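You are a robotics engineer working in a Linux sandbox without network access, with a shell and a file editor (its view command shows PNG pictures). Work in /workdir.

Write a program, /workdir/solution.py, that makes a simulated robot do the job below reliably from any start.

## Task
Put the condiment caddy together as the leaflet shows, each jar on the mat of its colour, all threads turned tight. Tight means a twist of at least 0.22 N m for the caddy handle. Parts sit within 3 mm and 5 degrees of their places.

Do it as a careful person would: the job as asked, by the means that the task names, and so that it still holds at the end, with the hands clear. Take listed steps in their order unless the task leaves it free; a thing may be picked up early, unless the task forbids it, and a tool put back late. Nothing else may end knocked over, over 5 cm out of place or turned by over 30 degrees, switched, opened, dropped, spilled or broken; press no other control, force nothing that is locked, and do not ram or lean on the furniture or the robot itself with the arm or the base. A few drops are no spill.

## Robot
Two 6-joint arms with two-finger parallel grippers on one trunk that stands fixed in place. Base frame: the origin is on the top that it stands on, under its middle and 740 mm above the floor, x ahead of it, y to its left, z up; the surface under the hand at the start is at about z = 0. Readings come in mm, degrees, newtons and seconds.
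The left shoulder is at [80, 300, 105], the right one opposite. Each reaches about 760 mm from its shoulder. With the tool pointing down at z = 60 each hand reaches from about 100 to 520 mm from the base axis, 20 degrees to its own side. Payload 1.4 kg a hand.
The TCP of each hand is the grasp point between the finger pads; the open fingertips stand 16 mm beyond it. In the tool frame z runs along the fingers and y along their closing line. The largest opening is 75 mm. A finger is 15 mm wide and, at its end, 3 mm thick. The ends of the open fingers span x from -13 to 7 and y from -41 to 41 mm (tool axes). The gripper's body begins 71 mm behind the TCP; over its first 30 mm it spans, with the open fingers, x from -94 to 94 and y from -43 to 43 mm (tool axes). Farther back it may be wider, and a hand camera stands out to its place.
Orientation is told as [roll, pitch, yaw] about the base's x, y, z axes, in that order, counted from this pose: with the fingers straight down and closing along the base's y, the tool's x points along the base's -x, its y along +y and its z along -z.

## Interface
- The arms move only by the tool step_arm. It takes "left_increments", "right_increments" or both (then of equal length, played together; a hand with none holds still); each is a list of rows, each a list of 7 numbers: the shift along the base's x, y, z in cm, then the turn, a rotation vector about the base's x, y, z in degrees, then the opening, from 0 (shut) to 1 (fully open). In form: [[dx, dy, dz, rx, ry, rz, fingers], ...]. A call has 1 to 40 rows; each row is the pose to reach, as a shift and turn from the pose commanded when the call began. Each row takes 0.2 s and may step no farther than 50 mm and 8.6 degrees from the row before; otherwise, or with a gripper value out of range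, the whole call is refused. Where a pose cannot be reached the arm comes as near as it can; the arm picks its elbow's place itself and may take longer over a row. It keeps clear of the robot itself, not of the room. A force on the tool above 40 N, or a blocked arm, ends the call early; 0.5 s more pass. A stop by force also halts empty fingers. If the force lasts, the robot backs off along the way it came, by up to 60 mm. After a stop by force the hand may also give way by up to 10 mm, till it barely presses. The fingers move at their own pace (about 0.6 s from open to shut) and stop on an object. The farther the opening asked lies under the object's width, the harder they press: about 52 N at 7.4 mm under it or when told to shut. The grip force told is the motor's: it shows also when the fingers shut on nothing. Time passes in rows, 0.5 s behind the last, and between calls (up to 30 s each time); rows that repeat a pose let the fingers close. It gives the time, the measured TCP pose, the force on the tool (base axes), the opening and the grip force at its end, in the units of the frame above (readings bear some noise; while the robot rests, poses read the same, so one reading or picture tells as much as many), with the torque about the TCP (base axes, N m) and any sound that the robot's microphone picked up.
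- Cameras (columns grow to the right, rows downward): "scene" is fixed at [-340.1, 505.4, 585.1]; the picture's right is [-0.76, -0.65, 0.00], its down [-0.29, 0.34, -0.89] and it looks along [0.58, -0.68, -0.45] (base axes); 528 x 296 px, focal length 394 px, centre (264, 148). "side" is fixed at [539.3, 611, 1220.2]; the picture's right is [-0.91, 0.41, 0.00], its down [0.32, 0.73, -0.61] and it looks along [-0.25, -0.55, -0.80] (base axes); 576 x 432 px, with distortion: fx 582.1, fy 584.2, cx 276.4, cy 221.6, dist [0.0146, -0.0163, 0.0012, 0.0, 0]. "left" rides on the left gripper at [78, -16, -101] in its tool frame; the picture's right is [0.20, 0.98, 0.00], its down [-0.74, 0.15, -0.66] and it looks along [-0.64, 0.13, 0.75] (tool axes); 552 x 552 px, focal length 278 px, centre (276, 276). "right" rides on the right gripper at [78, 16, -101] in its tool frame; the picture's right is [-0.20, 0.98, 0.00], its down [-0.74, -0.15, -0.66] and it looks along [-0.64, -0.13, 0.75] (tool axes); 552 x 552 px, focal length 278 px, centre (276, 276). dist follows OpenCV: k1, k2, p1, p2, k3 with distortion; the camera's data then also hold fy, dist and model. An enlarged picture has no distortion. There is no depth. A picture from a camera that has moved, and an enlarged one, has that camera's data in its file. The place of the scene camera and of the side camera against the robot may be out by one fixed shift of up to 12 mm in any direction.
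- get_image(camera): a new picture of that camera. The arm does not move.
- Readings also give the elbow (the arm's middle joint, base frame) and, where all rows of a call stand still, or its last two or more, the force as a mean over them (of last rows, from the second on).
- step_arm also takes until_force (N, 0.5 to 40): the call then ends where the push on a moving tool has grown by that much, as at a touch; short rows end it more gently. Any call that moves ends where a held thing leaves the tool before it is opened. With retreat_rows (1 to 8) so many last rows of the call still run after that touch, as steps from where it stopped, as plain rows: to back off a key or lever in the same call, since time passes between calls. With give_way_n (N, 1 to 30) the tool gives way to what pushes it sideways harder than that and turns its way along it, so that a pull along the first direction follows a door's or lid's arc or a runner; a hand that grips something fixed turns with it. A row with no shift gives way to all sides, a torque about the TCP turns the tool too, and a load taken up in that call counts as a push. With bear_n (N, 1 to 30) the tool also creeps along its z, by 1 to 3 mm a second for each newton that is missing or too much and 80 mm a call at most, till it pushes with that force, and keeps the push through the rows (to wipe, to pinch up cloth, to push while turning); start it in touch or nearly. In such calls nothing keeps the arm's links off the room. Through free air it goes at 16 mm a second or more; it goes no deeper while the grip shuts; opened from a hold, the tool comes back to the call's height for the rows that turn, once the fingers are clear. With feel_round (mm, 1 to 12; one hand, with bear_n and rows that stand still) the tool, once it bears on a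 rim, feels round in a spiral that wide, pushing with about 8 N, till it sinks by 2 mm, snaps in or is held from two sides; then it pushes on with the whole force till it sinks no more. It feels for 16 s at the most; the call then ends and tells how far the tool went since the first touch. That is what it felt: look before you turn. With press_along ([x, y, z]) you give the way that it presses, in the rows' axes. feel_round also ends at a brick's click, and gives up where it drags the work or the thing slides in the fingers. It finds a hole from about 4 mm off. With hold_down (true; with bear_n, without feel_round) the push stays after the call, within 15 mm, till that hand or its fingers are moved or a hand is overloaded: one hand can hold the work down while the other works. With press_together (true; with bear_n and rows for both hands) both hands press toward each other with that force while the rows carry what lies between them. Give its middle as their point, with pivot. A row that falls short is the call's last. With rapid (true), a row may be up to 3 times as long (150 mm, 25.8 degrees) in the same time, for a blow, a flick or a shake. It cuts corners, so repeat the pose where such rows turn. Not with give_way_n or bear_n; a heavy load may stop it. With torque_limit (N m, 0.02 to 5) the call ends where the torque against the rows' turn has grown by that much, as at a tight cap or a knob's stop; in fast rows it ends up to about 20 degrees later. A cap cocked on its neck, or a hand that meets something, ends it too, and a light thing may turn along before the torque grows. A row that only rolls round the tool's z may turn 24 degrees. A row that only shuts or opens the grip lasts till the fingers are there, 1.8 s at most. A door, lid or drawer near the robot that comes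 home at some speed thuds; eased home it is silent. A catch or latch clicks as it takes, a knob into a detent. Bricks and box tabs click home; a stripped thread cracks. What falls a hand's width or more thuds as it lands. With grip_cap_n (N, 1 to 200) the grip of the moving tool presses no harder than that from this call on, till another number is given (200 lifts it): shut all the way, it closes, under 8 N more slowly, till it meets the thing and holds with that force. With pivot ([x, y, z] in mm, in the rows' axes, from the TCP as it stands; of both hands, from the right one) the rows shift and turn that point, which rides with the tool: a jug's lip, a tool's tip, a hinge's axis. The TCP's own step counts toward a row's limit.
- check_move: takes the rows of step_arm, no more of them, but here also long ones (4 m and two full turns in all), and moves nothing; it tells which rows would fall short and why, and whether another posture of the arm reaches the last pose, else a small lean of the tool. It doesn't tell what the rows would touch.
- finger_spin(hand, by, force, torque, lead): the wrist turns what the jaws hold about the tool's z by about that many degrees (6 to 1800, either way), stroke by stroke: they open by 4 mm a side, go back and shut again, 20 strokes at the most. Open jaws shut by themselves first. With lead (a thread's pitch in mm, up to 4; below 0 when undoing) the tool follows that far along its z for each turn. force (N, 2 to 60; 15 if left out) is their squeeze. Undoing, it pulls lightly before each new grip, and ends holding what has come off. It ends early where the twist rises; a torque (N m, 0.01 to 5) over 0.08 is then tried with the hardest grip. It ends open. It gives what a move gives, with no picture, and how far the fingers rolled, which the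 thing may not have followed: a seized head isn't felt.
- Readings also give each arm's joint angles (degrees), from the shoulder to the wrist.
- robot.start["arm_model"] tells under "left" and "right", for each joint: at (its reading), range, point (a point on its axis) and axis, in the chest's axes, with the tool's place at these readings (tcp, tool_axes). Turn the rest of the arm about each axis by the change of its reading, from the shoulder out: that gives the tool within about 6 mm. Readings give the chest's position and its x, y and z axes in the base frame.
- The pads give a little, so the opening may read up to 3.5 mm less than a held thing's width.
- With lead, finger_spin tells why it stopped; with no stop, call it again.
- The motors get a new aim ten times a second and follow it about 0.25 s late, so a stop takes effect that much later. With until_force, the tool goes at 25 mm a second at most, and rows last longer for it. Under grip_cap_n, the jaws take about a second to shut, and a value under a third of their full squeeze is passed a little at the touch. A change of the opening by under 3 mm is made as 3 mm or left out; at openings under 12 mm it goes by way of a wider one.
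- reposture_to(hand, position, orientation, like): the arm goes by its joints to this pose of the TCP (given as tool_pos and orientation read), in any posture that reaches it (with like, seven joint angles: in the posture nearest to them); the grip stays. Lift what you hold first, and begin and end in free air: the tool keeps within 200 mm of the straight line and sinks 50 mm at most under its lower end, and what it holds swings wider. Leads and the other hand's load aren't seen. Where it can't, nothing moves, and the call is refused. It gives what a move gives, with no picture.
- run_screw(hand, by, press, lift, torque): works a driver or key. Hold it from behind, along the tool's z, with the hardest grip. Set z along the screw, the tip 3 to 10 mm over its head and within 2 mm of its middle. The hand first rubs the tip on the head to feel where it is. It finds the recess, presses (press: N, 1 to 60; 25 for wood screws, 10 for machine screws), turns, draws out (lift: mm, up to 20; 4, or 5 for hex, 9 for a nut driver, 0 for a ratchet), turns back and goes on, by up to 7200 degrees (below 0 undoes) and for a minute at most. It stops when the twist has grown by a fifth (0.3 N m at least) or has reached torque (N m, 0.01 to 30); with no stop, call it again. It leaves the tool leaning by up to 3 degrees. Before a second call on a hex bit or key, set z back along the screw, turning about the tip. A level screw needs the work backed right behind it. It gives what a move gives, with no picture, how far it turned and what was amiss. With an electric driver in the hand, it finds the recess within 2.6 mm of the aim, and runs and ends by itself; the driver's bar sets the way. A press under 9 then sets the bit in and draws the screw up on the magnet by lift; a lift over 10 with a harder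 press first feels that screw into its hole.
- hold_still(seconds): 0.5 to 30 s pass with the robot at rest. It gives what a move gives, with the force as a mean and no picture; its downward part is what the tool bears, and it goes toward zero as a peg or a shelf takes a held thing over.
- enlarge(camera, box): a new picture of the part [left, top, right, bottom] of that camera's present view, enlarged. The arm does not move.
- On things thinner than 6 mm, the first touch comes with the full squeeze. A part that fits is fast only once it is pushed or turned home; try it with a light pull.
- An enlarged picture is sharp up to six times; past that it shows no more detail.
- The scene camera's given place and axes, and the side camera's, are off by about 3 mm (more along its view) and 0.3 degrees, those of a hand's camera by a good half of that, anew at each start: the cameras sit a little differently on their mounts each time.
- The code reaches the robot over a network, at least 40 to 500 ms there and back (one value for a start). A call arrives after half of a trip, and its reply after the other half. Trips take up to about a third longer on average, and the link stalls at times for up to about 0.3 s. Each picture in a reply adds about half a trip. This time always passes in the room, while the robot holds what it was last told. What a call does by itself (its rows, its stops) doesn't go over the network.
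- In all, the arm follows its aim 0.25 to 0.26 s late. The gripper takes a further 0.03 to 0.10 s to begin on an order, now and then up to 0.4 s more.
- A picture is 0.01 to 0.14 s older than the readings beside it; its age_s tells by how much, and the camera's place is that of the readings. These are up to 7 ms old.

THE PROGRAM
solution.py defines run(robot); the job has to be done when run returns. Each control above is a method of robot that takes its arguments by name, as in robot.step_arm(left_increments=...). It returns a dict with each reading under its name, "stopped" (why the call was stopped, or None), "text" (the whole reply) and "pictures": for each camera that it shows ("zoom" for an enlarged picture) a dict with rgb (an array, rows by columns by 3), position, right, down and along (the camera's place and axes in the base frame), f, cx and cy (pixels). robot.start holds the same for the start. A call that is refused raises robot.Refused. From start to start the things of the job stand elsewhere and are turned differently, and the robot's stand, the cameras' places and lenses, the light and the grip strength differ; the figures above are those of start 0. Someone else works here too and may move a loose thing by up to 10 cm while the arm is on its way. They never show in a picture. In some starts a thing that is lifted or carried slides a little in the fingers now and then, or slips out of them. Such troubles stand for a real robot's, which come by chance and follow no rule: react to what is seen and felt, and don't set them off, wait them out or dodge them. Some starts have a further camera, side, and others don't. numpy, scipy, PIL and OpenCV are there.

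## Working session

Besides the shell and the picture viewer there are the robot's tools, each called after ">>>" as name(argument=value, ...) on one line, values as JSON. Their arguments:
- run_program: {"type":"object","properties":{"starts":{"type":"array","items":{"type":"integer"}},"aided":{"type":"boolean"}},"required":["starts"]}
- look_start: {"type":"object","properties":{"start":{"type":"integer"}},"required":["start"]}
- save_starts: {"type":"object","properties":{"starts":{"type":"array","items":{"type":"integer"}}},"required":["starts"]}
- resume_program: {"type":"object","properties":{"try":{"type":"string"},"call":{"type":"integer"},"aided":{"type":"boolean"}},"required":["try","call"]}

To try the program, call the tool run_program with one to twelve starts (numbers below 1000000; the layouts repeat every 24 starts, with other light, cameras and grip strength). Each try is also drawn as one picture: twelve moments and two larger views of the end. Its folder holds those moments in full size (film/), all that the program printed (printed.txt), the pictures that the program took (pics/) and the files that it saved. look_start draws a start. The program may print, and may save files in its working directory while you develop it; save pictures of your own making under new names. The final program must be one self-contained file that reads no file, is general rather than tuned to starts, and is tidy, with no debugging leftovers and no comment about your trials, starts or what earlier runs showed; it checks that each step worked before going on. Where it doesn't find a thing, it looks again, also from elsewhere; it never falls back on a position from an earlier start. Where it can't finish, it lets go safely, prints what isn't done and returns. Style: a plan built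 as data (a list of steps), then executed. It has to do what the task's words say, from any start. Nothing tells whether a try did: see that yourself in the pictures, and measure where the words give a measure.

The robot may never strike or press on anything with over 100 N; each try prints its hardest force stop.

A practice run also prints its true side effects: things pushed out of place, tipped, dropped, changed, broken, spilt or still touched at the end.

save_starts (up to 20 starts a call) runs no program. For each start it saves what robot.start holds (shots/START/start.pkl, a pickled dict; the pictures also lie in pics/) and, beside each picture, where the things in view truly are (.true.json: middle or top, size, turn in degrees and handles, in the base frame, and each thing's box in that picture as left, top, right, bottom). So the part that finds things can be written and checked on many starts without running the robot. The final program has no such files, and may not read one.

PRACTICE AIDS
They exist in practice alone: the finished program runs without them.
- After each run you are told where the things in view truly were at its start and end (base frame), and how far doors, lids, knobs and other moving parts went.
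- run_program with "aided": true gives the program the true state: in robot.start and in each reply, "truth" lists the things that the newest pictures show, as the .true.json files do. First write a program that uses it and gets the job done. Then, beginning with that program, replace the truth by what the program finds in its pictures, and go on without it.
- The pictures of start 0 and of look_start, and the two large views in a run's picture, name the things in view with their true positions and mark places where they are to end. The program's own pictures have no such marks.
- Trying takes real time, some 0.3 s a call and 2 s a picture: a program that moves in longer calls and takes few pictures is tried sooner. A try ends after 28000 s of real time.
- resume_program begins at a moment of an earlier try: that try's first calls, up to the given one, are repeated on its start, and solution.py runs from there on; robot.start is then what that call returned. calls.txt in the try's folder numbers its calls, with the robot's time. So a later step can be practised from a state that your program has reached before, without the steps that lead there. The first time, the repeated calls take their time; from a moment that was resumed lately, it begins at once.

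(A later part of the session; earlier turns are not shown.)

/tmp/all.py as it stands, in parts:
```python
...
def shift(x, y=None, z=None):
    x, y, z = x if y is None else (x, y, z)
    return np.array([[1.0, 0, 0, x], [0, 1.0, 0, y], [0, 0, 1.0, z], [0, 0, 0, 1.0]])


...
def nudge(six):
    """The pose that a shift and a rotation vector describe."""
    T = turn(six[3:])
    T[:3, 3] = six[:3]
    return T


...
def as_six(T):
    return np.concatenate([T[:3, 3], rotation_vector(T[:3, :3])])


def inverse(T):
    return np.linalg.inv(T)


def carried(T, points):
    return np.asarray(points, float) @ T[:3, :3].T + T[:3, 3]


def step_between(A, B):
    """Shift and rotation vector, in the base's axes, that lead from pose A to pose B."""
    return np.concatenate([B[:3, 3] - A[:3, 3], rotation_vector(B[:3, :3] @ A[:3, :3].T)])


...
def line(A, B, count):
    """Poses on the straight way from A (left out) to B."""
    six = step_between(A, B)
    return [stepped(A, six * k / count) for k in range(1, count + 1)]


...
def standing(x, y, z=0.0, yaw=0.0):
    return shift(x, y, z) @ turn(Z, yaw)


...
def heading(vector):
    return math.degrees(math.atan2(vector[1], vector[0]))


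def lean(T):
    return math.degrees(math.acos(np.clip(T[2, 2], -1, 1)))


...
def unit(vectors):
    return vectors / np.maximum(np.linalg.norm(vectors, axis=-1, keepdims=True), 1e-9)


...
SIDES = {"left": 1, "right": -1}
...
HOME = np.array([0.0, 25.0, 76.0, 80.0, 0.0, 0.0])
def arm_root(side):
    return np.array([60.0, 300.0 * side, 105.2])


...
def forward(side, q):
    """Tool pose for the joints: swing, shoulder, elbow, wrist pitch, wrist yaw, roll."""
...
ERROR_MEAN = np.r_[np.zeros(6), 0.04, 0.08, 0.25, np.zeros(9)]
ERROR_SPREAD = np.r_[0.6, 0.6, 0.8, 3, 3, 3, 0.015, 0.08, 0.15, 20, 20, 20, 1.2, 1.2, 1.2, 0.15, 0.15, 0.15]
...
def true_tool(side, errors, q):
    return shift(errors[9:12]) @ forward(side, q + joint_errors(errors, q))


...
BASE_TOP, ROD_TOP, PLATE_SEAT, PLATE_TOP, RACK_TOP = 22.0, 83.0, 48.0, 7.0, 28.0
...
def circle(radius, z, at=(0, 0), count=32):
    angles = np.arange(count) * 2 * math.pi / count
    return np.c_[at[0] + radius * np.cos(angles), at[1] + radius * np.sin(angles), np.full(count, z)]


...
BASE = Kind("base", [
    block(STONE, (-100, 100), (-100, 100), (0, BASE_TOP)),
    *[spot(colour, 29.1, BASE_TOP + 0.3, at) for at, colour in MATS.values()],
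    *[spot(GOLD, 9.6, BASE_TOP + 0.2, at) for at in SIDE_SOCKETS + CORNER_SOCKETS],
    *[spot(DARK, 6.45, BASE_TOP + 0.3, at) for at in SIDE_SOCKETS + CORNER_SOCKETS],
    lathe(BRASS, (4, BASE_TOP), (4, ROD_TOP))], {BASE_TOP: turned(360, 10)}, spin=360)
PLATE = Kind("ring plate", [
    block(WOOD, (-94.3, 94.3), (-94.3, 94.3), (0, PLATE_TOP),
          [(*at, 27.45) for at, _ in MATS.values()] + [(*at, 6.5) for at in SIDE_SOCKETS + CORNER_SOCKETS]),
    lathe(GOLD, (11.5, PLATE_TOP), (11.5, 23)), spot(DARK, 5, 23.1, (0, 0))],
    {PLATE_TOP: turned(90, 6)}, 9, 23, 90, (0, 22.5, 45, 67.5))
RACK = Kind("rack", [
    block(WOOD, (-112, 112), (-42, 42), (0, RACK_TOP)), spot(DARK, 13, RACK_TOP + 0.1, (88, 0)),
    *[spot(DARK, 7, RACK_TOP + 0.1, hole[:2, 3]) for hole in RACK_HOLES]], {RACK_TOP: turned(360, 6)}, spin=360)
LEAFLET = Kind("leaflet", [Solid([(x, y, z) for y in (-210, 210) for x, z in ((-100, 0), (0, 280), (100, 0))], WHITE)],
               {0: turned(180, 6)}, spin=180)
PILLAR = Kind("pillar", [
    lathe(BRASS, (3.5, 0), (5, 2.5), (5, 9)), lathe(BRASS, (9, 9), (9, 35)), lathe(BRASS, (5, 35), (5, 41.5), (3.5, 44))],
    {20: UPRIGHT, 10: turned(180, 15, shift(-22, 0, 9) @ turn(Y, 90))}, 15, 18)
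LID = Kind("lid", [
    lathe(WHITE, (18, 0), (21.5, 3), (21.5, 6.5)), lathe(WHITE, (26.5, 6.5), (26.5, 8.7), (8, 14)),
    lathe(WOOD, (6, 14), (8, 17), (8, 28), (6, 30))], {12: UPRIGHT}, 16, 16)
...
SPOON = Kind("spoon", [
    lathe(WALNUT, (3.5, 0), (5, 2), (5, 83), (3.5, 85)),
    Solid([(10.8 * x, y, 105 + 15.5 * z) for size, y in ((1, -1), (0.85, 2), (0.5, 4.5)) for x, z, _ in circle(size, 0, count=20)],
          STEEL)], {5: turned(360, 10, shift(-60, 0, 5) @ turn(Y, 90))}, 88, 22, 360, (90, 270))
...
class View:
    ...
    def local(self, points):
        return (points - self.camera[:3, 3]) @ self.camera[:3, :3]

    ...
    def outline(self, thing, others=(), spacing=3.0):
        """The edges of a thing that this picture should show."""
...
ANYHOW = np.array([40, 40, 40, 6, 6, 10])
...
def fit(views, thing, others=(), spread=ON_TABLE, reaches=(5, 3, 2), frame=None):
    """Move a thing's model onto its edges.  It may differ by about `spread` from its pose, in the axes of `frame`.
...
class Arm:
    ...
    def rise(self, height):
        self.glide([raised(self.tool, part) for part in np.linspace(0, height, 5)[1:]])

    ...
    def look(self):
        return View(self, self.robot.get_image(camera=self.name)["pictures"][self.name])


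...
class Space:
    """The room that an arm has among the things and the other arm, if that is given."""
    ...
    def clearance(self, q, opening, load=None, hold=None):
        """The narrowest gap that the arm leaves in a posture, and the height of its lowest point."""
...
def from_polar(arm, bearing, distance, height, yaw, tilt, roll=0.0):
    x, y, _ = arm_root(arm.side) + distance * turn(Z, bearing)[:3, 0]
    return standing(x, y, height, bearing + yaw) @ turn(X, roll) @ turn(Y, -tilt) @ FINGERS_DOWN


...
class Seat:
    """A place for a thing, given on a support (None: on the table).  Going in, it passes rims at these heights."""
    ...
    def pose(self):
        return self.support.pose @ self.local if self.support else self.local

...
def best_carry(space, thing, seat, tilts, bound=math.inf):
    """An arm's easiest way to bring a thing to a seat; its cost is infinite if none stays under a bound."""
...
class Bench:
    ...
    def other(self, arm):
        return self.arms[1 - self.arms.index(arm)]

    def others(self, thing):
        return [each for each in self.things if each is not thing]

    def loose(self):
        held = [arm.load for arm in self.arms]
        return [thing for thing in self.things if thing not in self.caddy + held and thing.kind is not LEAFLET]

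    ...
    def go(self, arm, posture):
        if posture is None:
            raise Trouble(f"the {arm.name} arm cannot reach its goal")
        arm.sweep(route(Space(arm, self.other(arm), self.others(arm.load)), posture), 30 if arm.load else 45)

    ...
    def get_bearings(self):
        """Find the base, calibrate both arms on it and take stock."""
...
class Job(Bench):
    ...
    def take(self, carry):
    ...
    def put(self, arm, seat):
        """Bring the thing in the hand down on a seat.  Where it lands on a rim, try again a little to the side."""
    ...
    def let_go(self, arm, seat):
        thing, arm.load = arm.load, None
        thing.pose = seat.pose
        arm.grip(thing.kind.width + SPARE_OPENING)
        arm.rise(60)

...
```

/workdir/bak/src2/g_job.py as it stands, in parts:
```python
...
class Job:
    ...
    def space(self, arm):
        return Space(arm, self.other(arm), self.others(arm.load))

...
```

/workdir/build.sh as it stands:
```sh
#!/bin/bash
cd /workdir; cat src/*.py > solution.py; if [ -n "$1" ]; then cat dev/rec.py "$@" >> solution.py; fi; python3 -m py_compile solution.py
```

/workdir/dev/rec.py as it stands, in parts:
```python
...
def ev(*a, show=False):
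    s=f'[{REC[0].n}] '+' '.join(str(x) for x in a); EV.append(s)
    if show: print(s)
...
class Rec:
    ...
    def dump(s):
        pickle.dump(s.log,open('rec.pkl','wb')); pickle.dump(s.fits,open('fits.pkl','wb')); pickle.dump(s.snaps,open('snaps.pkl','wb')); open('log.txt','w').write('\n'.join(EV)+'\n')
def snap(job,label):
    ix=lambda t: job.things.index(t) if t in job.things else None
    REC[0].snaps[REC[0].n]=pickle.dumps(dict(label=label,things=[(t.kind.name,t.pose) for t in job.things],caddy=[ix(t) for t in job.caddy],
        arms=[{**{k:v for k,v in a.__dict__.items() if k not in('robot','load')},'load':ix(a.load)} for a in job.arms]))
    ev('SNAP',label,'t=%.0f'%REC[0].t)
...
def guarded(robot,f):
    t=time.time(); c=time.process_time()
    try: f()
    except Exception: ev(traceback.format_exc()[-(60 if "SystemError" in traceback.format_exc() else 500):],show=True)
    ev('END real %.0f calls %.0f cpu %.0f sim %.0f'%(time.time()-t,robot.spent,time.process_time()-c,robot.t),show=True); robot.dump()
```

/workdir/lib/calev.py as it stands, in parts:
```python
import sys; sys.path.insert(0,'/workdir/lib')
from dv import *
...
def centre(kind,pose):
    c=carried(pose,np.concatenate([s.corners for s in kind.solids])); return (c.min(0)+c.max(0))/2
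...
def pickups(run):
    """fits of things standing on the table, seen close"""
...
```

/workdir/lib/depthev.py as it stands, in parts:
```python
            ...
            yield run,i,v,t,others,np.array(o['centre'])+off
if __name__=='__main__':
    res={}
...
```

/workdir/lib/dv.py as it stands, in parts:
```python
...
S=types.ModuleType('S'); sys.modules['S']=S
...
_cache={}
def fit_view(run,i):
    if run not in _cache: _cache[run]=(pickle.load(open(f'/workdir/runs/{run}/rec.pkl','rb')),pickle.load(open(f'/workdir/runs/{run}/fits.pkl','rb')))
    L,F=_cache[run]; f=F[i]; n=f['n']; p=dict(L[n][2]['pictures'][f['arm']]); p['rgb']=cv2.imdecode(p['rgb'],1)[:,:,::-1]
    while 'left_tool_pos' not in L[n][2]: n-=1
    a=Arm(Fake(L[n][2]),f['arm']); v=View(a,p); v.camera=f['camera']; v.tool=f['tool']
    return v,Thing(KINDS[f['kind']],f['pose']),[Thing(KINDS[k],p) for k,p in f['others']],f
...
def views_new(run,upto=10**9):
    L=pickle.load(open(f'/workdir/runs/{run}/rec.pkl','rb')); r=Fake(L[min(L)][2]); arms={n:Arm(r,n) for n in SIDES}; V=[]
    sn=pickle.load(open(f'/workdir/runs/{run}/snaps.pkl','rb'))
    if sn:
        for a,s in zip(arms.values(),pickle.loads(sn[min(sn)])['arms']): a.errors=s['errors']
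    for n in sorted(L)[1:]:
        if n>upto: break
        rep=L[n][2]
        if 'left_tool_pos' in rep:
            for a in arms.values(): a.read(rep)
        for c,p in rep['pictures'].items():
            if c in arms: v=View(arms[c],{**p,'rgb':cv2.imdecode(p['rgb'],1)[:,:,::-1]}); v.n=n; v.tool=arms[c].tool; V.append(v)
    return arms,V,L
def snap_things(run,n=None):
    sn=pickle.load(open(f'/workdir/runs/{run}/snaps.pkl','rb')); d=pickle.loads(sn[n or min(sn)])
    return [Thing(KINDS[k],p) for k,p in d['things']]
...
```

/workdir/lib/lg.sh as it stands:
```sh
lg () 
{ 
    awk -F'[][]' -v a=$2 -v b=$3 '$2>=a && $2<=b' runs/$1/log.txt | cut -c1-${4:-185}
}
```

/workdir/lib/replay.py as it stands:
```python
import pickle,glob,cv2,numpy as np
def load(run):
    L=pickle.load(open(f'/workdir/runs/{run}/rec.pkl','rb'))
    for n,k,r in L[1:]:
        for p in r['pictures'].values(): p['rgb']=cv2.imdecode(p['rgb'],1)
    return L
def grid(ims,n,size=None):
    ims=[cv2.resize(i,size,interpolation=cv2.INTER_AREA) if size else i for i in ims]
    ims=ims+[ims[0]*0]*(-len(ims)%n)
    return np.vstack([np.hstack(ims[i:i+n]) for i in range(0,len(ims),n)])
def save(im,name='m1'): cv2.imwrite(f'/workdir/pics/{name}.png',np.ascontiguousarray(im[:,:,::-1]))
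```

```bash
cd /workdir && cat > lib/calprep.py <<'EOF'
import sys; sys.path.insert(0,'/workdir/lib')
from calev import *
import dv
def light(v): return dict(arm=v.arm.name,q=v.q,mount=v.mount,n=getattr(v,'n',0))
for run in sys.argv[1:]:
    sn=pickle.load(open(f'/workdir/runs/{run}/snaps.pkl','rb')); n0=min(sn); things=snap_things(run)
    arms,V,L=views_new(run,n0); recs=[]
    def add(v,t,others,tag):
        if t.kind in (BASE,PLATE,RACK):
            top={BASE:BASE_TOP,PLATE:PLATE_TOP,RACK:RACK_TOP}[t.kind]
            if v.outline(t,others).share<0.35: return
            r=fit([v],t,others,ANYHOW,(12,8,5,3,2) if t.kind is BASE else (5,3,2,2),t.pose@shift(0,0,top))
            if r.quality>0.55: recs.append(dict(light(v),kind=t.kind.name,tag=tag,rel=inverse(v.camera)@r.pose@shift(0,0,top),info=r.information,qual=r.quality,pose=t.pose))
        elif t.kind not in (LEAFLET,SPOON):
            o=v.outline(t,others)
            if o.share<0.8 or len(o.points)<12: return
            r=fit([v],t,others)
            if r.quality>0.55: c=centre(t.kind,r.pose); recs.append(dict(light(v),kind=t.kind.name,tag=tag,local=v.local(c),z=centre(t.kind,standing(0,0)@t.pose)[2]-t.pose[2,3]+(0 if lean(t.pose)<45 else t.pose[2,3]),qual=r.quality,pose=t.pose,id=things.index(t)))
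    for v in V:
        for t in things: add(v,t,[x for x in things if x is not t],'survey')
    L,F,P=pickups(run); dv._cache.clear(); dv._cache[run]=(L,F); picks=[]
    for i,f,tr in P:
        v,t,o,_=fit_view(run,i); v.n=f['n']; c=centre(t.kind,t.pose)
        picks.append(dict(light(v),kind=t.kind.name,local=v.local(c),true=np.r_[tr,c[2]-t.pose[2,3]],low=f['tool'][2,3]<62))
        if t.kind is PLATE: add(v,t,o,'pick')
    for i,f in enumerate(F):
        if f['kind'] in('base','rack') and f['q']>0.6:
            v,t,o,_=fit_view(run,i); v.n=f['n']; add(v,t,o,'job')
    pickle.dump((recs,picks,[a.errors for a in arms.values()]),open(f'/tmp/cal2_{run}.pkl','wb'))
    from collections import Counter
    print(run,dict(Counter((r['kind'][:5]+r['arm'][0]+r['tag'][0]) for r in recs if 'rel' in r)),sum('local' in r for r in recs),flush=True)
EOF
(timeout 560 python3 lib/calprep.py 022_start{0,1,2,3} &  timeout 560 python3 lib/calprep.py 022_start{5,7,9,11,8}; wait)
```

```text
022_start0 {'basels': 8, 'ring ls': 5, 'rackls': 5, 'ring rs': 9, 'basers': 13, 'rackrs': 10, 'ring rp': 2, 'baserj': 9, 'rackrj': 8} 130
022_start5 {'basels': 8, 'ring ls': 7, 'rackls': 5, 'ring rs': 5, 'basers': 11, 'rackrs': 12, 'baserj': 12} 129
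022_start1 {'basels': 11, 'rackls': 9, 'ring ls': 6, 'ring rs': 6, 'basers': 10, 'rackrs': 5, 'ring lp': 2, 'baserj': 11, 'baselj': 2, 'rackrj': 8} 118
022_start7 {'basels': 10, 'ring ls': 10, 'rackls': 4, 'ring rs': 9, 'basers': 12, 'rackrs': 10, 'ring rp': 1, 'baserj': 12, 'rackrj': 6} 120
022_start2 {'rackls': 9, 'basels': 13, 'ring ls': 6, 'basers': 12, 'rackrs': 7, 'ring rs': 6, 'ring lp': 2, 'baserj': 3, 'baselj': 8, 'racklj': 2, 'rackrj': 3} 143
022_start9 {'rackls': 12, 'basels': 14, 'ring ls': 10, 'basers': 10, 'rackrs': 6, 'ring rs': 4, 'ring lp': 2, 'baselj': 8, 'baserj': 4, 'racklj': 1, 'rackrj': 2} 132
022_start3 {'basels': 10, 'rackls': 6, 'ring ls': 10, 'basers': 11, 'ring rs': 9, 'rackrs': 6, 'ring lp': 2, 'baserj': 8, 'baselj': 5, 'rackrj': 8} 147
022_start11 {'basels': 8, 'ring ls': 8, 'rackls': 4, 'ring rs': 7, 'basers': 12, 'rackrs': 8, 'baserj': 9} 119
022_start8 {'basels': 10, 'rackls': 8, 'ring ls': 11, 'ring rs': 9, 'basers': 12, 'rackrs': 7, 'baserj': 8} 142
```

```bash
cd /workdir && cat > lib/calfit.py <<'EOF'
import sys; sys.path.insert(0,'/workdir/lib')
from dv import *
TOP={'base':BASE_TOP,'ring plate':PLATE_TOP,'rack':RACK_TOP}
def cam(r,E): e=E[r['arm']=='right']; return S.true_tool(SIDES[r['arm']],e,r['q'])@r['mount']@nudge(e[12:])
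def solve(recs,E0,picks=(),mean=None,spread=None,floor=(.4,.4,.4,.1,.1,.1),pix=1.0):
    mean=S.ERROR_MEAN if mean is None else mean; spread=S.ERROR_SPREAD if spread is None else spread; n=len(mean)
    keys=[]; x0=[]
    for r in recs:
        k=r.get('id',r['kind'])
        if k not in keys: keys.append(k); x0+=[*r['pose'][:2,3],heading(r['pose'][:3,0])]
        r['k']=keys.index(k)
        if 'rel' in r: r['w']=np.linalg.inv(np.linalg.cholesky(np.linalg.inv(r['info'])/9+np.diag(floor)**2))
    views={(r['arm'],r['n']):r for r in [*recs,*picks]}
    memo={}
    def cams(E):
        out={}
        for a,e in zip(('left','right'),E):
            key=(a,e.tobytes())
            if key not in memo: memo[key]={k:cam(r,E) for k,r in views.items() if k[0]==a}
            out.update(memo[key])
        return out
    def f(x):
        E=mean+spread*x[:2*n].reshape(2,n); P=x[2*n:].reshape(-1,3); C=cams(E); out=[x[:2*n],1e-3*(x[2*n:]-x0)]
        tops={}
        for r in recs:
            c=C[r['arm'],r['n']]; p=P[r['k']]
            if 'rel' in r:
                if r['k'] not in tops: tops[r['k']]=inverse(standing(p[0],p[1],TOP[r['kind']],p[2]))
                s=r['w']@as_six(tops[r['k']]@c@r['rel']); out.append(s/(1+s@s/30)**.25)
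            else:
                l=(np.array([p[0],p[1],r['z']])-c[:3,3])@c[:3,:3]; s=278*(l[:2]/l[2]-r['local'][:2]/r['local'][2])/pix; out.append(s/(1+s@s/6)**.25)
        for r in picks:
            c=C[r['arm'],r['n']]; l=(r['true']-c[:3,3])@c[:3,:3]; s=(l[:2]/l[2]-r['local'][:2]/r['local'][2])*l[2]/1.0; out.append(s/(1+s@s/6)**.25)
        for side,e in zip((1,-1),E): out.append(step_between(forward(side,HOME),S.true_tool(side,e,HOME))[:3]/4)
        return np.concatenate(out)
    x=np.r_[np.ravel([(np.r_[e,mean[len(e):]]-mean)/spread for e in E0]),x0]
    r=least_squares(f,x,method='lm',ftol=1e-4,max_nfev=12*len(x))
    return mean+spread*r.x[:2*n].reshape(2,n),r
def errs(picks,E):
    out=[]
    for r in picks:
        if not r['low']: continue
        c=cam(r,E); d=c[:3,:3]@r['local']; p=c[:3,3]+d*(r['true'][2]-c[2,3])/d[2]; u=unit(d[:2]); out.append((p-r['true'])[:2]@u-(1.5 if r['kind']=='lid' else 0))
    return np.array(out)
def load2(run): return pickle.load(open(f'/tmp/cal2_{run}.pkl','rb'))
if __name__=='__main__':
  for run in sys.argv[1:]:
    recs,picks,E0=load2(run); sv=[r for r in recs if r['tag']=='survey']
    V={'base':[r for r in sv if r['kind']=='base'],'+plate':[r for r in sv if r['kind'] in('base','ring plate')],'+rack':[r for r in sv if 'rel' in r],
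       '+platepick':[r for r in recs if r['kind'] in('base','ring plate') and r['tag']!='job'],'all':sv}
    s=run[4:]+' now %.1f/%.1f'%(errs(picks,E0).std(),abs(errs(picks,E0)).max())
    for name,rs in V.items():
        E,_=solve(rs,E0); e=errs(picks,E); s+=' | %s %.1f/%.1f'%(name,np.sqrt((e**2).mean()),abs(e).max())
    E,_=solve([r for r in recs if r['kind'] in('base','ring plate')],E0,picks); e=errs(picks,E); s+=' | oracle %.1f/%.1f'%(np.sqrt((e**2).mean()),abs(e).max())
    print(s); print('     ',np.round(E[0][:9],2).tolist(),np.round(E[1][:9],2).tolist(),flush=True)
EOF
export OMP_NUM_THREADS=1 OPENBLAS_NUM_THREADS=1; (timeout 560 python3 lib/calfit.py 022_start{0,1,2,3} > /tmp/a.txt &  timeout 560 python3 lib/calfit.py 022_start{5,7,9,11,8} > /tmp/b.txt; wait); cat /tmp/a.txt /tmp/b.txt
```

```text
Traceback (most recent call last):
  File "/workdir/lib/calfit.py", line 53, in <module>
    E,_=solve(rs,E0); e=errs(picks,E); s+=' | %s %.1f/%.1f'%(name,np.sqrt((e**2).mean()),abs(e).max())
        ~~~~~^^^^^^^
  File "/workdir/lib/calfit.py", line 37, in solve
    r=least_squares(f,x,method='lm',ftol=1e-4,max_nfev=12*len(x))
  File "/workdir/lib/calfit.py", line 23, in f
    E=mean+spread*x[:2*n].reshape(2,n); P=x[2*n:].reshape(-1,3); C=cams(E); out=[x[:2*n],1e-3*(x[2*n:]-x0)]
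                                                                   ~~~~^^^
  File "/workdir/lib/calfit.py", line 19, in cams
    if key not in memo: memo[key]={k:cam(r,E) for k,r in views.items() if k[0]==a}
                                     ~~~^^^^^
  File "/workdir/lib/calfit.py", line 4, in cam
    def cam(r,E): e=E[r['arm']=='right']; return S.true_tool(SIDES[r['arm']],e,r['q'])@r['mount']@nudge(e[12:])
                                                 ~~~~~~~~~~~^^^^^^^^^^^^^^^^^^^^^^^^^^
  File "/tmp/all.py", line 181, in true_tool
    return shift(errors[9:12]) @ forward(side, q + joint_errors(errors, q))
           ~~~~~^^^^^^^^^^^^^^
  File "/tmp/all.py", line 29, in shift
    x, y, z = x if y is None else (x, y, z)
    ^^^^^^^
ValueError: not enough values to unpack (expected 3, got 0)
Traceback (most recent call last):
  File "/workdir/lib/calfit.py", line 53, in <module>
    E,_=solve(rs,E0); e=errs(picks,E); s+=' | %s %.1f/%.1f'%(name,np.sqrt((e**2).mean()),abs(e).max())
        ~~~~~^^^^^^^
  File "/workdir/lib/calfit.py", line 37, in solve
    r=least_squares(f,x,method='lm',ftol=1e-4,max_nfev=12*len(x))
  File "/workdir/lib/calfit.py", line 23, in f
    E=mean+spread*x[:2*n].reshape(2,n); P=x[2*n:].reshape(-1,3); C=cams(E); out=[x[:2*n],1e-3*(x[2*n:]-x0)]
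                                                                   ~~~~^^^
  File "/workdir/lib/calfit.py", line 19, in cams
    if key not in memo: memo[key]={k:cam(r,E) for k,r in views.items() if k[0]==a}
                                     ~~~^^^^^
  File "/workdir/lib/calfit.py", line 4, in cam
    def cam(r,E): e=E[r['arm']=='right']; return S.true_tool(SIDES[r['arm']],e,r['q'])@r['mount']@nudge(e[12:])
                                                 ~~~~~~~~~~~^^^^^^^^^^^^^^^^^^^^^^^^^^
  File "/tmp/all.py", line 181, in true_tool
    return shift(errors[9:12]) @ forward(side, q + joint_errors(errors, q))
           ~~~~~^^^^^^^^^^^^^^
  File "/tmp/all.py", line 29, in shift
    x, y, z = x if y is None else (x, y, z)
    ^^^^^^^
ValueError: not enough values to unpack (expected 3, got 0)
```

```bash
cd /workdir && sed -i "s/E\[r\['arm'\]=='right'\]/E[int(r['arm']=='right')]/" lib/calfit.py; export OMP_NUM_THREADS=1 OPENBLAS_NUM_THREADS=1; (timeout 560 python3 lib/calfit.py 022_start{0,1,2,3} > /tmp/a.txt 2>&1 &  timeout 560 python3 lib/calfit.py 022_start{5,7,9,11,8} > /tmp/b.txt 2>&1; wait); tail -12 /tmp/a.txt /tmp/b.txt 2>/dev/null || (tail -n 12 /tmp/a.txt; tail -n 12 /tmp/b.txt)
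```

```text
start0 now 3.0/8.7 | base 4.0/8.8 | +plate 1.8/3.4 | +rack 1.8/3.5 | +platepick 2.1/4.5 | all 1.7/3.1 | oracle 1.4/2.4
      [0.25, -0.03, -0.6, -2.42, 0.63, -0.09, 0.05, 0.03, 0.18] [0.16, -0.39, -0.25, 1.06, 0.3, 0.55, 0.06, 0.03, 0.14]
start1 now 2.1/5.5 | base 2.1/5.8 | +plate 2.1/4.2 | +rack 2.1/3.6 | +platepick 2.1/4.1 | all 2.0/3.7 | oracle 1.1/2.3
      [0.81, 0.0, -0.69, 0.92, 2.79, -0.24, 0.03, -0.01, 0.2] [0.22, -0.39, -0.03, 0.37, 0.43, -0.84, 0.03, 0.02, 0.34]
start2 now 2.8/4.3 | base 2.6/4.3 | +plate 2.7/4.2 | +rack 2.6/4.0 | +platepick 2.7/4.2 | all 2.5/4.1 | oracle 1.5/3.1
      [0.14, -0.3, -0.57, -0.93, 0.56, -4.67, 0.04, 0.06, 0.25] [0.41, 0.1, -0.6, 1.63, 1.41, -4.82, 0.04, 0.1, 0.14]
start3 now 1.7/5.3 | base 3.3/5.3 | +plate 2.5/4.8 | +rack 3.0/4.7 | +platepick 2.5/4.8 | all 3.2/5.3 | oracle 1.8/3.1
      [-0.28, -0.33, -0.57, 4.39, -0.88, -2.14, 0.07, 0.24, 0.18] [0.11, -0.09, -0.53, 2.83, 0.24, 1.52, 0.04, 0.03, 0.24]
start5 now 4.7/13.1 | base 6.6/12.2 | +plate 4.4/8.4 | +rack 2.4/5.2 | +platepick 4.4/8.4 | all 3.1/7.1 | oracle 1.8/3.4
      [-0.55, 0.2, -0.5, 2.92, -1.36, 1.64, 0.04, 0.12, 0.38] [0.2, -0.72, 0.19, -2.13, 1.05, -1.22, 0.1, 0.04, 0.37]
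start7 now 4.6/9.0 | base 3.7/6.9 | +plate 1.6/2.3 | +rack 2.0/3.3 | +platepick 1.6/2.4 | all 2.0/3.2 | oracle 1.6/2.6
      [0.1, 0.24, -0.57, 4.64, 0.34, 0.4, 0.04, -0.02, 0.16] [0.39, -0.8, 0.34, 0.62, 1.18, -1.39, 0.06, 0.03, 0.36]
start9 now 5.1/10.5 | base 4.8/10.4 | +plate 3.9/11.1 | +rack 3.9/11.0 | +platepick 3.9/11.1 | all 3.9/11.0 | oracle 3.2/9.9
      [-0.6, -0.79, 0.28, 1.01, -2.12, 3.11, 0.07, 0.06, 0.28] [0.12, 0.49, -0.26, -1.09, 0.17, -0.93, 0.06, -0.01, 0.19]
start11 now 0.7/1.5 | base 0.9/1.3 | +plate 4.6/8.6 | +rack 3.6/6.8 | +platepick 4.6/8.6 | all 3.6/6.6 | oracle 2.5/5.0
      [0.08, -0.12, -0.28, -0.48, 0.71, -1.06, 0.07, 0.03, 0.16] [-0.04, -0.43, -0.12, -2.32, 0.17, -2.68, 0.05, 0.04, 0.45]
start8 now 0.9/2.1 | base 1.8/2.8 | +plate 2.1/3.0 | +rack 2.4/3.7 | +platepick 2.1/3.0 | all 2.7/4.2 | oracle 1.2/2.0
      [-0.38, -0.18, 0.35, -3.58, -2.56, -2.11, 0.03, 0.13, 0.27] [-0.34, 0.3, 0.3, 4.95, -1.31, -1.9, 0.0, -0.01, 0.42]
```

```bash
cd /workdir && cat > dev/t4.py <<'EOF'
def run(robot):
    robot=Rec(robot); job=Job(robot); rng=np.random.default_rng(1); data=[]
    def f():
        job.get_bearings(); QUIET[0]=False; snap(job,'go')
        for arm in job.arms:
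            cs=[]
            for t in job.loose():
                if t.kind in (PILLAR,LID) and lean(t.pose)<20:
                    cs.append(best_carry(Space(arm,None,job.others(t)),t,Seat(None,t.pose),(0,10,20)))
            cs=sorted([c for c in cs if c.arm],key=lambda c:c.cost+3*(c.thing.kind is LID))
            for c in cs[:3]:
                try: job.take(c); break
                except Trouble: arm.rise(50)
            ps=[]; space=Space(arm,job.other(arm),job.others(arm.load))
            while len(ps)<64:
                p=[arm.side*rng.uniform(-85,50),rng.uniform(130,570),rng.choice([55,75,110,150,200]),rng.uniform(-1,1)*rng.choice([20,100]),rng.uniform(-5,40),0]
                q=arm.solve(from_polar(arm,*p),3)
                if q is not None and space.clearance(q,18,arm.load.kind,arm.hold)[0]>20: ps.append(q)
            while ps:
                q=ps.pop(min(range(len(ps)),key=lambda k:np.abs((ps[k]-arm.q)*[1.5,1,1,.5,.5,.4]).max()+rng.uniform(0,25)))
                try: job.go(arm,q)
                except Trouble as e:
                    if 'stopped' in str(e): break
                    continue
                v=arm.look(); ev('POSE',arm.name,arm.q,arm.width)
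                data.append(dict(arm=arm.name,q=arm.q,n=robot.n,kind=arm.load.kind.name,truth=robot.truth,tool=arm.tool,hold=arm.hold,width=arm.width))
                pickle.dump(data,open('poses.pkl','wb'))
            try: job.put(arm,c.seat); job.let_go(arm,c.seat)
            except Trouble: arm.load=None
    guarded(robot,f)
EOF
./build.sh dev/t4.py
```

```text
(no output)
```

>>> run_program(starts=[5,9,7,1], aided=true)

```text
start 5: the program ran to its end; ended at 520 s after 279 calls; force stops 0; side effects: none; picture: runs/023_start5/film.png
truly, at the start (base frame, mm): caddy base middle [301.0, -276.0, 42.0], turned -87.0 degrees; ring plate middle [449.0, 111.0, 12.0], turned 82.0 degrees; brass pillar middle [469.0, -688.0, 22.0], turned -81.0 degrees; condiment spoon middle [406.0, -437.0, 69.0], turned -71.0 degrees; chilli flake jar middle [203.0, -761.0, 35.0], turned -120.0 degrees; jar lid middle [369.0, -740.0, 15.0], turned -53.0 degrees; brass pillar middle [337.0, -476.0, 22.0], turned -153.0 degrees; condiment spoon middle [420.0, -477.0, 69.0], turned -71.0 degrees; sugar jar middle [355.0, -100.0, 35.0], turned -34.0 degrees; jar lid middle [134.0, 218.0, 15.0], turned -81.0 degrees; brass pillar middle [306.0, -550.0, 22.0], turned -126.0 degrees; condiment spoon middle [434.0, -516.0, 69.0], turned -71.0 degrees; fish sauce jar middle [114.0, 38.0, 35.0], turned -103.0 degrees; jar lid middle [228.0, 7.0, 15.0], turned 15.0 degrees; brass pillar middle [178.0, -620.0, 22.0], turned -116.0 degrees; condiment spoon middle [448.0, -556.0, 69.0], turned -71.0 degrees
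truly, at the end (base frame, mm): caddy base middle [301.0, -276.0, 42.0], turned -87.0 degrees; ring plate middle [449.0, 111.0, 12.0], turned 82.0 degrees; brass pillar middle [469.0, -688.0, 22.0], turned -81.0 degrees; condiment spoon middle [406.0, -437.0, 69.0], turned -71.0 degrees; chilli flake jar middle [203.0, -761.0, 35.0], turned -120.0 degrees; jar lid middle [369.0, -740.0, 15.0], turned -53.0 degrees; brass pillar middle [337.0, -476.0, 22.0], turned -153.0 degrees; condiment spoon middle [420.0, -477.0, 69.0], turned -71.0 degrees; sugar jar middle [355.0, -100.0, 35.0], turned -34.0 degrees; jar lid middle [134.0, 218.0, 15.0], turned -81.0 degrees; brass pillar middle [243.0, -224.0, 44.0], turned -77.0 degrees; condiment spoon middle [434.0, -516.0, 69.0], turned -71.0 degrees; fish sauce jar middle [114.0, 38.0, 35.0], turned -103.0 degrees; jar lid middle [230.0, 10.0, 15.0], turned 17.0 degrees; brass pillar middle [178.0, -620.0, 22.0], turned -116.0 degrees; condiment spoon middle [448.0, -556.0, 69.0], turned -71.0 degrees
[277] NOTE stopped in row 9 (right hand): the held thing left the tool; the commanded pose is now the measured one ['stopped in row 9 (right hand): the held thing left the tool; the commanded pose is now the measured one']
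[279] END real 640 calls 565 cpu 68 sim 520

start 9: the program ran to its end; ended at 766 s after 387 calls; force stops 0; side effects: none; picture: runs/023_start9/film.png
truly, at the start (base frame, mm): caddy base middle [234.0, 221.0, 42.0], turned 1.0 degrees; ring plate middle [522.0, 470.0, 12.0], turned 177.0 degrees; brass pillar middle [313.0, -45.0, 22.0], turned -169.0 degrees; condiment spoon middle [404.0, -20.0, 69.0], turned -90.0 degrees; chilli flake jar middle [315.0, 45.0, 35.0], turned 87.0 degrees; jar lid middle [107.0, -163.0, 15.0], turned 177.0 degrees; brass pillar middle [246.0, 62.0, 22.0], turned 166.0 degrees; condiment spoon middle [404.0, -62.0, 69.0], turned -90.0 degrees; sugar jar middle [464.0, 164.0, 35.0], turned 99.0 degrees; jar lid middle [270.0, 531.0, 15.0], turned 176.0 degrees; brass pillar middle [206.0, -201.0, 22.0], turned -23.0 degrees; condiment spoon middle [404.0, -104.0, 69.0], turned -90.0 degrees; fish sauce jar middle [321.0, 419.0, 35.0], turned 70.0 degrees; jar lid middle [84.0, 565.0, 15.0], turned -16.0 degrees; brass pillar middle [467.0, -26.0, 22.0], turned 71.0 degrees; condiment spoon middle [404.0, -146.0, 69.0], turned -90.0 degrees
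truly, at the end (base frame, mm): caddy base middle [234.0, 221.0, 42.0], turned 1.0 degrees; ring plate middle [522.0, 470.0, 12.0], turned 177.0 degrees; brass pillar middle [313.0, -45.0, 22.0], turned -169.0 degrees; condiment spoon middle [404.0, -20.0, 69.0], turned -90.0 degrees; chilli flake jar middle [315.0, 45.0, 35.0], turned 87.0 degrees; jar lid middle [107.0, -163.0, 15.0], turned 177.0 degrees; brass pillar middle [246.0, 62.0, 22.0], turned 166.0 degrees; condiment spoon middle [404.0, -62.0, 69.0], turned -90.0 degrees; sugar jar middle [464.0, 164.0, 35.0], turned 99.0 degrees; jar lid middle [270.0, 531.0, 15.0], turned 173.0 degrees; brass pillar middle [209.0, -204.0, 22.0], turned -23.0 degrees; condiment spoon middle [404.0, -104.0, 69.0], turned -90.0 degrees; fish sauce jar middle [321.0, 419.0, 35.0], turned 70.0 degrees; jar lid middle [84.0, 565.0, 15.0], turned -16.0 degrees; brass pillar middle [467.0, -26.0, 22.0], turned 71.0 degrees; condiment spoon middle [404.0, -146.0, 69.0], turned -90.0 degrees
[387] END real 963 calls 875 cpu 77 sim 766

start 7: the program ran to its end; ended at 651 s after 390 calls; force stops 0; side effects: none; picture: runs/023_start7/film.png
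truly, at the start (base frame, mm): caddy base middle [294.0, -223.0, 42.0], turned -85.0 degrees; ring plate middle [503.0, 41.0, 12.0], turned 83.0 degrees; brass pillar middle [419.0, -674.0, 22.0], turned 94.0 degrees; condiment spoon middle [404.0, -420.0, 69.0], turned -90.0 degrees; chilli flake jar middle [184.0, -624.0, 35.0], turned -105.0 degrees; jar lid middle [489.0, -594.0, 15.0], turned 62.0 degrees; brass pillar middle [193.0, -411.0, 22.0], turned 161.0 degrees; condiment spoon middle [404.0, -462.0, 69.0], turned -90.0 degrees; sugar jar middle [455.0, -199.0, 35.0], turned 58.0 degrees; jar lid middle [346.0, 178.0, 15.0], turned 170.0 degrees; brass pillar middle [451.0, -495.0, 22.0], turned 167.0 degrees; condiment spoon middle [404.0, -504.0, 69.0], turned -90.0 degrees; fish sauce jar middle [338.0, 8.0, 35.0], turned -16.0 degrees; jar lid middle [112.0, -95.0, 15.0], turned -75.0 degrees; brass pillar middle [264.0, -663.0, 22.0], turned -86.0 degrees; condiment spoon middle [404.0, -546.0, 69.0], turned -90.0 degrees
truly, at the end (base frame, mm): caddy base middle [294.0, -223.0, 42.0], turned -85.0 degrees; ring plate middle [503.0, 41.0, 12.0], turned 83.0 degrees; brass pillar middle [419.0, -674.0, 22.0], turned 94.0 degrees; condiment spoon middle [404.0, -420.0, 69.0], turned -90.0 degrees; chilli flake jar middle [184.0, -624.0, 35.0], turned -105.0 degrees; jar lid middle [489.0, -594.0, 15.0], turned 62.0 degrees; brass pillar middle [193.0, -411.0, 22.0], turned 161.0 degrees; condiment spoon middle [404.0, -462.0, 69.0], turned -90.0 degrees; sugar jar middle [455.0, -199.0, 35.0], turned 58.0 degrees; jar lid middle [350.0, 177.0, 15.0], turned 164.0 degrees; brass pillar middle [451.0, -495.0, 22.0], turned 167.0 degrees;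 condiment spoon middle [404.0, -504.0, 69.0], turned -90.0 degrees; fish sauce jar middle [338.0, 8.0, 35.0], turned -16.0 degrees; jar lid middle [112.0, -95.0, 15.0], turned -75.0 degrees; brass pillar middle [264.0, -663.0, 22.0], turned -86.0 degrees; condiment spoon middle [404.0, -546.0, 69.0], turned -90.0 degrees
[390] END real 862 calls 779 cpu 74 sim 651

start 1: the program ran to its end; ended at 700 s after 379 calls; force stops 0; side effects: none; picture: runs/023_start1/film.png
truly, at the start (base frame, mm): caddy base middle [370.0, -55.0, 42.0], turned 76.0 degrees; ring plate middle [393.0, 389.0, 12.0], turned 3.0 degrees; brass pillar middle [242.0, -227.0, 22.0], turned 155.0 degrees; condiment spoon middle [404.0, -220.0, 69.0], turned -90.0 degrees; chilli flake jar middle [485.0, -423.0, 35.0], turned -65.0 degrees; jar lid middle [115.0, -140.0, 15.0], turned -85.0 degrees; brass pillar middle [165.0, -255.0, 22.0], turned -97.0 degrees; condiment spoon middle [404.0, -262.0, 69.0], turned -90.0 degrees; sugar jar middle [286.0, 178.0, 35.0], turned -146.0 degrees; jar lid middle [128.0, 126.0, 15.0], turned -72.0 degrees; brass pillar middle [321.0, -474.0, 22.0], turned -140.0 degrees; condiment spoon middle [404.0, -304.0, 69.0], turned -90.0 degrees; fish sauce jar middle [122.0, 21.0, 35.0], turned 46.0 degrees; jar lid middle [420.0, 143.0, 15.0], turned -154.0 degrees; brass pillar middle [463.0, -244.0, 22.0], turned 107.0 degrees; condiment spoon middle [404.0, -346.0, 69.0], turned -90.0 degrees
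truly, at the end (base frame, mm): caddy base middle [370.0, -55.0, 42.0], turned 76.0 degrees; ring plate middle [393.0, 389.0, 12.0], turned 3.0 degrees; brass pillar middle [242.0, -227.0, 22.0], turned 155.0 degrees; condiment spoon middle [404.0, -220.0, 69.0], turned -90.0 degrees; chilli flake jar middle [485.0, -423.0, 35.0], turned -65.0 degrees; jar lid middle [115.0, -140.0, 15.0], turned -85.0 degrees; brass pillar middle [165.0, -255.0, 22.0], turned -97.0 degrees; condiment spoon middle [404.0, -262.0, 69.0], turned -90.0 degrees; sugar jar middle [286.0, 178.0, 35.0], turned -146.0 degrees; jar lid middle [128.0, 126.0, 15.0], turned -72.0 degrees; brass pillar middle [323.0, -476.0, 22.0], turned -140.0 degrees; condiment spoon middle [404.0, -304.0, 69.0], turned -90.0 degrees; fish sauce jar middle [122.0, 21.0, 35.0], turned 46.0 degrees; jar lid middle [422.0, 143.0, 15.0], turned -153.0 degrees; brass pillar middle [463.0, -244.0, 22.0], turned 107.0 degrees; condiment spoon middle [404.0, -346.0, 69.0], turned -90.0 degrees
[379] END real 917 calls 831 cpu 75 sim 700
```

```bash
cd /workdir && cat > lib/posefit.py <<'EOF'
import sys; sys.path.insert(0,'/workdir/lib')
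from dv import *
TN={'pillar':'brass pillar','lid':'jar lid'}
def data(run):
    D=pickle.load(open(f'/workdir/runs/{run}/poses.pkl','rb')); out={}
    for d in D:
        c=carried(d['tool']@d['hold'],[0,0,22 if d['kind']=='pillar' else 15]); tr=[t for t in d['truth'] if t['name']==TN[d['kind']]]
        if not tr: continue
        o=min(tr,key=lambda o:np.linalg.norm(c-o['centre']))
        if np.linalg.norm(c-o['centre'])<25: out.setdefault(d['arm'],[]).append((d['q'],np.array(o['centre'],float),carried(d['hold'],[0,0,22 if d['kind']=='pillar' else 15]),c,d['n'],d['width']))
    return out
def fitm(side,rows,extra=None,n=0,prior=1.0):
    def f(x):
        e=ERROR_MEAN+ERROR_SPREAD*np.r_[x[:12],np.zeros(6)]; h=rows[0][2]+3*x[12:15]
        r=[]
        for k,(q,c,*_) in enumerate(rows):
            dq=extra(q,x[15:],k) if extra else 0
            r.append((carried(true_tool(side,e,q+dq),h)-c)/0.5)
        return np.r_[np.ravel(r),x*prior]
    r=least_squares(f,np.zeros(15+n)); return r.x,r.fun[:3*len(rows)].reshape(-1,3)*0.5
if __name__=='__main__':
  for run in sys.argv[1:]:
    for arm,rows in data(run).items():
        side=SIDES[arm]; Q=np.array([r[0] for r in rows]); on=np.array([r[3]-r[1] for r in rows])
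        x,res=fitm(side,rows)
        s=f'{run[4:]} {arm[0]} n{len(rows)} online sd {on.std(0)} | model {np.round(res.std(0),2).tolist()}'
        prev=np.sign(np.diff(Q,axis=0,prepend=Q[:1]))
        x2,res2=fitm(side,rows,lambda q,p,k:0.3*p*prev[k],6); s+=f' | dir {np.round(res2.std(0),2).tolist()}'
        x3,res3=fitm(side,rows,lambda q,p,k:0.5*(p[:6]*np.sin(np.radians(q))+p[6:]*np.cos(np.radians(q))),12); s+=f' | harm {np.round(res3.std(0),2).tolist()}'
        print(s); print('     ',np.round(ERROR_MEAN[:12]+ERROR_SPREAD[:12]*x[:12],2).tolist(),np.round(.3*x2[15:],2).tolist(),flush=True)
EOF
timeout 500 python3 lib/posefit.py 023_start{1,5,7,9}; . lib/lg.sh; lg 023_start5 270 279 150
```

```text
start1 l n64 online sd [0.8 0.9 0.8] | model [0.5, 0.66, 0.69] | dir [0.46, 0.6, 0.68] | harm [0.46, 0.65, 0.68]
      [0.71, -0.27, -0.09, 0.61, 2.83, -0.1, 0.04, -0.05, 0.04, 0.45, 3.5, -4.54] [-0.05, -0.0, 0.01, -0.01, 0.0, -0.21]
start1 r n64 online sd [2.  1.  0.8] | model [0.61, 0.64, 0.78] | dir [0.53, 0.48, 0.75] | harm [0.59, 0.63, 0.77]
      [0.16, -0.44, 0.01, 0.1, 0.28, -0.33, 0.04, 0.06, 0.14, 0.94, 0.39, -2.32] [-0.09, 0.04, 0.01, 0.02, -0.06, -0.01]
start5 l n64 online sd [1.5 1.  1.8] | model [0.59, 0.78, 1.33] | dir [0.57, 0.63, 1.31] | harm [0.57, 0.76, 1.3]
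      [-0.23, -0.07, 0.27, 3.02, -0.88, 0.48, 0.03, -0.07, 0.08, 11.61, -2.27, -4.9] [-0.09, -0.03, 0.01, 0.02, -0.01, -0.03]
start5 r n14 online sd [0.8 1.  1.3] | model [0.41, 0.53, 1.16] | dir [0.31, 0.37, 1.04] | harm [0.32, 0.42, 1.05]
      [0.39, -0.38, -0.13, -1.82, 1.35, -0.33, 0.05, 0.06, 0.32, -7.65, 1.77, -0.0] [-0.1, -0.13, -0.03, -0.01, -0.01, 0.19]
start7 l n64 online sd [1.4 1.3 1.5] | model [0.82, 0.74, 1.26] | dir [0.81, 0.56, 1.24] | harm [0.74, 0.68, 1.22]
      [0.06, 0.12, 0.0, 4.64, 0.62, 0.43, 0.02, -0.11, 0.18, 16.22, 0.86, -7.12] [-0.1, -0.02, 0.0, 0.02, -0.01, 0.16]
start7 r n64 online sd [1.  1.2 2.4] | model [0.73, 0.77, 1.75] | dir [0.62, 0.62, 1.75] | harm [0.72, 0.76, 1.62]
      [0.36, -0.42, -1.07, 0.54, 1.06, -0.8, 0.07, 0.26, 0.35, 2.76, 2.0, -1.04] [-0.11, 0.0, -0.0, 0.03, -0.03, 0.06]
start9 l n64 online sd [1.4 1.2 1.6] | model [0.65, 0.86, 1.34] | dir [0.44, 0.54, 1.34] | harm [0.63, 0.85, 1.31]
      [-0.51, -0.44, 0.26, 1.15, -1.99, 1.07, 0.04, -0.01, 0.1, 5.1, -4.36, -3.67] [-0.15, -0.02, -0.0, 0.0, -0.04, 0.04]
start9 r n64 online sd [1.4 0.9 2.4] | model [0.76, 0.77, 2.22] | dir [0.73, 0.65, 2.18] | harm [0.73, 0.71, 2.15]
      [0.08, -0.21, -0.2, -1.62, -0.34, -0.41, 0.04, 0.14, 0.2, -5.08, 0.14, 0.67] [-0.09, -0.06, -0.07, -0.04, 0.02, -0.05]
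[270] POSE right [15.3  5.  92.7 76.  -2.5 -9.7] 16.8
[271]     r 4 rows  at [ 323.4 -235.2  109.6] miss [ 1.1  0.7 -0.4  0.3 -0.1  0.3] F [-1.5 -0.8 -0.8] T [ 2.  2. -1.] w16.8 
[272] POSE right [ 15.4   9.5  97.9  73.6  -1.5 -15.5] 16.8
[273]     r 11 rows  at [ 349.6 -204.1   75.7] miss [-0.9 -0.9  0.7 -0.2 -0.3 -0.4] F [-0.1  0.3  0.9] T [ 1.  2. -2.] w16.8 
[274] POSE right [ 20.1   9.7 104.6  62.2  -8.7 -54.9] 16.8
[275] TRUTHMOVE brass pillar [ 276. -232.  193.] 13
[275]     r 11 rows  at [ 277.3 -233.5  199. ] miss [-1.  -0.9 -1.1 -0.3  0.3  0.1] F [2.1 1.6 2.7] T [-2.  8.  3.] w16.8 
[276] POSE right [ 13.4 -15.7 101.2  76.3 -11.2 -24.6] 16.8
[277] NOTE stopped in row 9 (right hand): the held thing left the tool; the commanded pose is now the measured one ['stopped in row 9 (right hand): th
[277] TROUBLE the right arm was stopped: stopped in row 9 (right hand): the held thing left the tool; the commanded pose is now the measured one
[278]     r 20 rows  at [ 305.8 -551.    56.3] miss [-0.3 -0.5  3.  -0.7 -0.2  0.4] F [ 0.8 -0.3  1.5] T [ 1. -1. -3.] w0.0 
[279]   fit#8 pillar held q0.00 moved [ 0. -0.  0.  0. -0. -0.] at [ 306.8 -552.9   28.2] err ? | taken
[279] TROUBLE the pillar has slipped out of the hand
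[279] END real 640 calls 565 cpu 68 sim 520
```

```bash
cd /workdir && cat > /tmp/p1.py <<'EOF'
import sys; sys.path.insert(0,'/workdir/lib')
from posefit import *
W=230;H=150
rowsim=[]
for run,arm in [('023_start9','right'),('023_start9','left'),('023_start7','right'),('023_start7','left'),('023_start5','left')]:
    rows=data(run)[arm]; side=SIDES[arm]; x,res=fitm(side,rows); Q=np.array([r[0] for r in rows]); C=np.array([r[1] for r in rows])
    ims=[]
    for name,v in [('q1',Q[:,0]),('dist',np.linalg.norm((C-arm_root(side))[:,:2],axis=1)),('z',C[:,2]),('pitch',Q[:,1:4].sum(1)),('q5',Q[:,4]),('q6',Q[:,5]),('n',np.arange(len(Q)))]:
        im=np.full((H,W,3),255,np.uint8); cv2.line(im,(0,H//2),(W,H//2),(200,200,200)); cv2.line(im,(W-1,0),(W-1,H),(0,0,0)); cv2.line(im,(0,H-1),(W,H-1),(0,0,0))
        for a,b in zip(v,res[:,2]): cv2.circle(im,(int(10+(a-v.min())/np.ptp(v)*(W-20)),int(H/2-b*12)),2,(255,0,0),-1)
        cv2.putText(im,f'{run[-1]}{arm[0]} {name} {v.min():.0f}..{v.max():.0f}',(2,12),0,.4,(0,0,0)); ims.append(im)
    rowsim.append(np.hstack(ims))
cv2.imwrite('/workdir/pics/m1.png',np.vstack(rowsim))
EOF
timeout 300 python3 /tmp/p1.py
```

```text
(no output)
```

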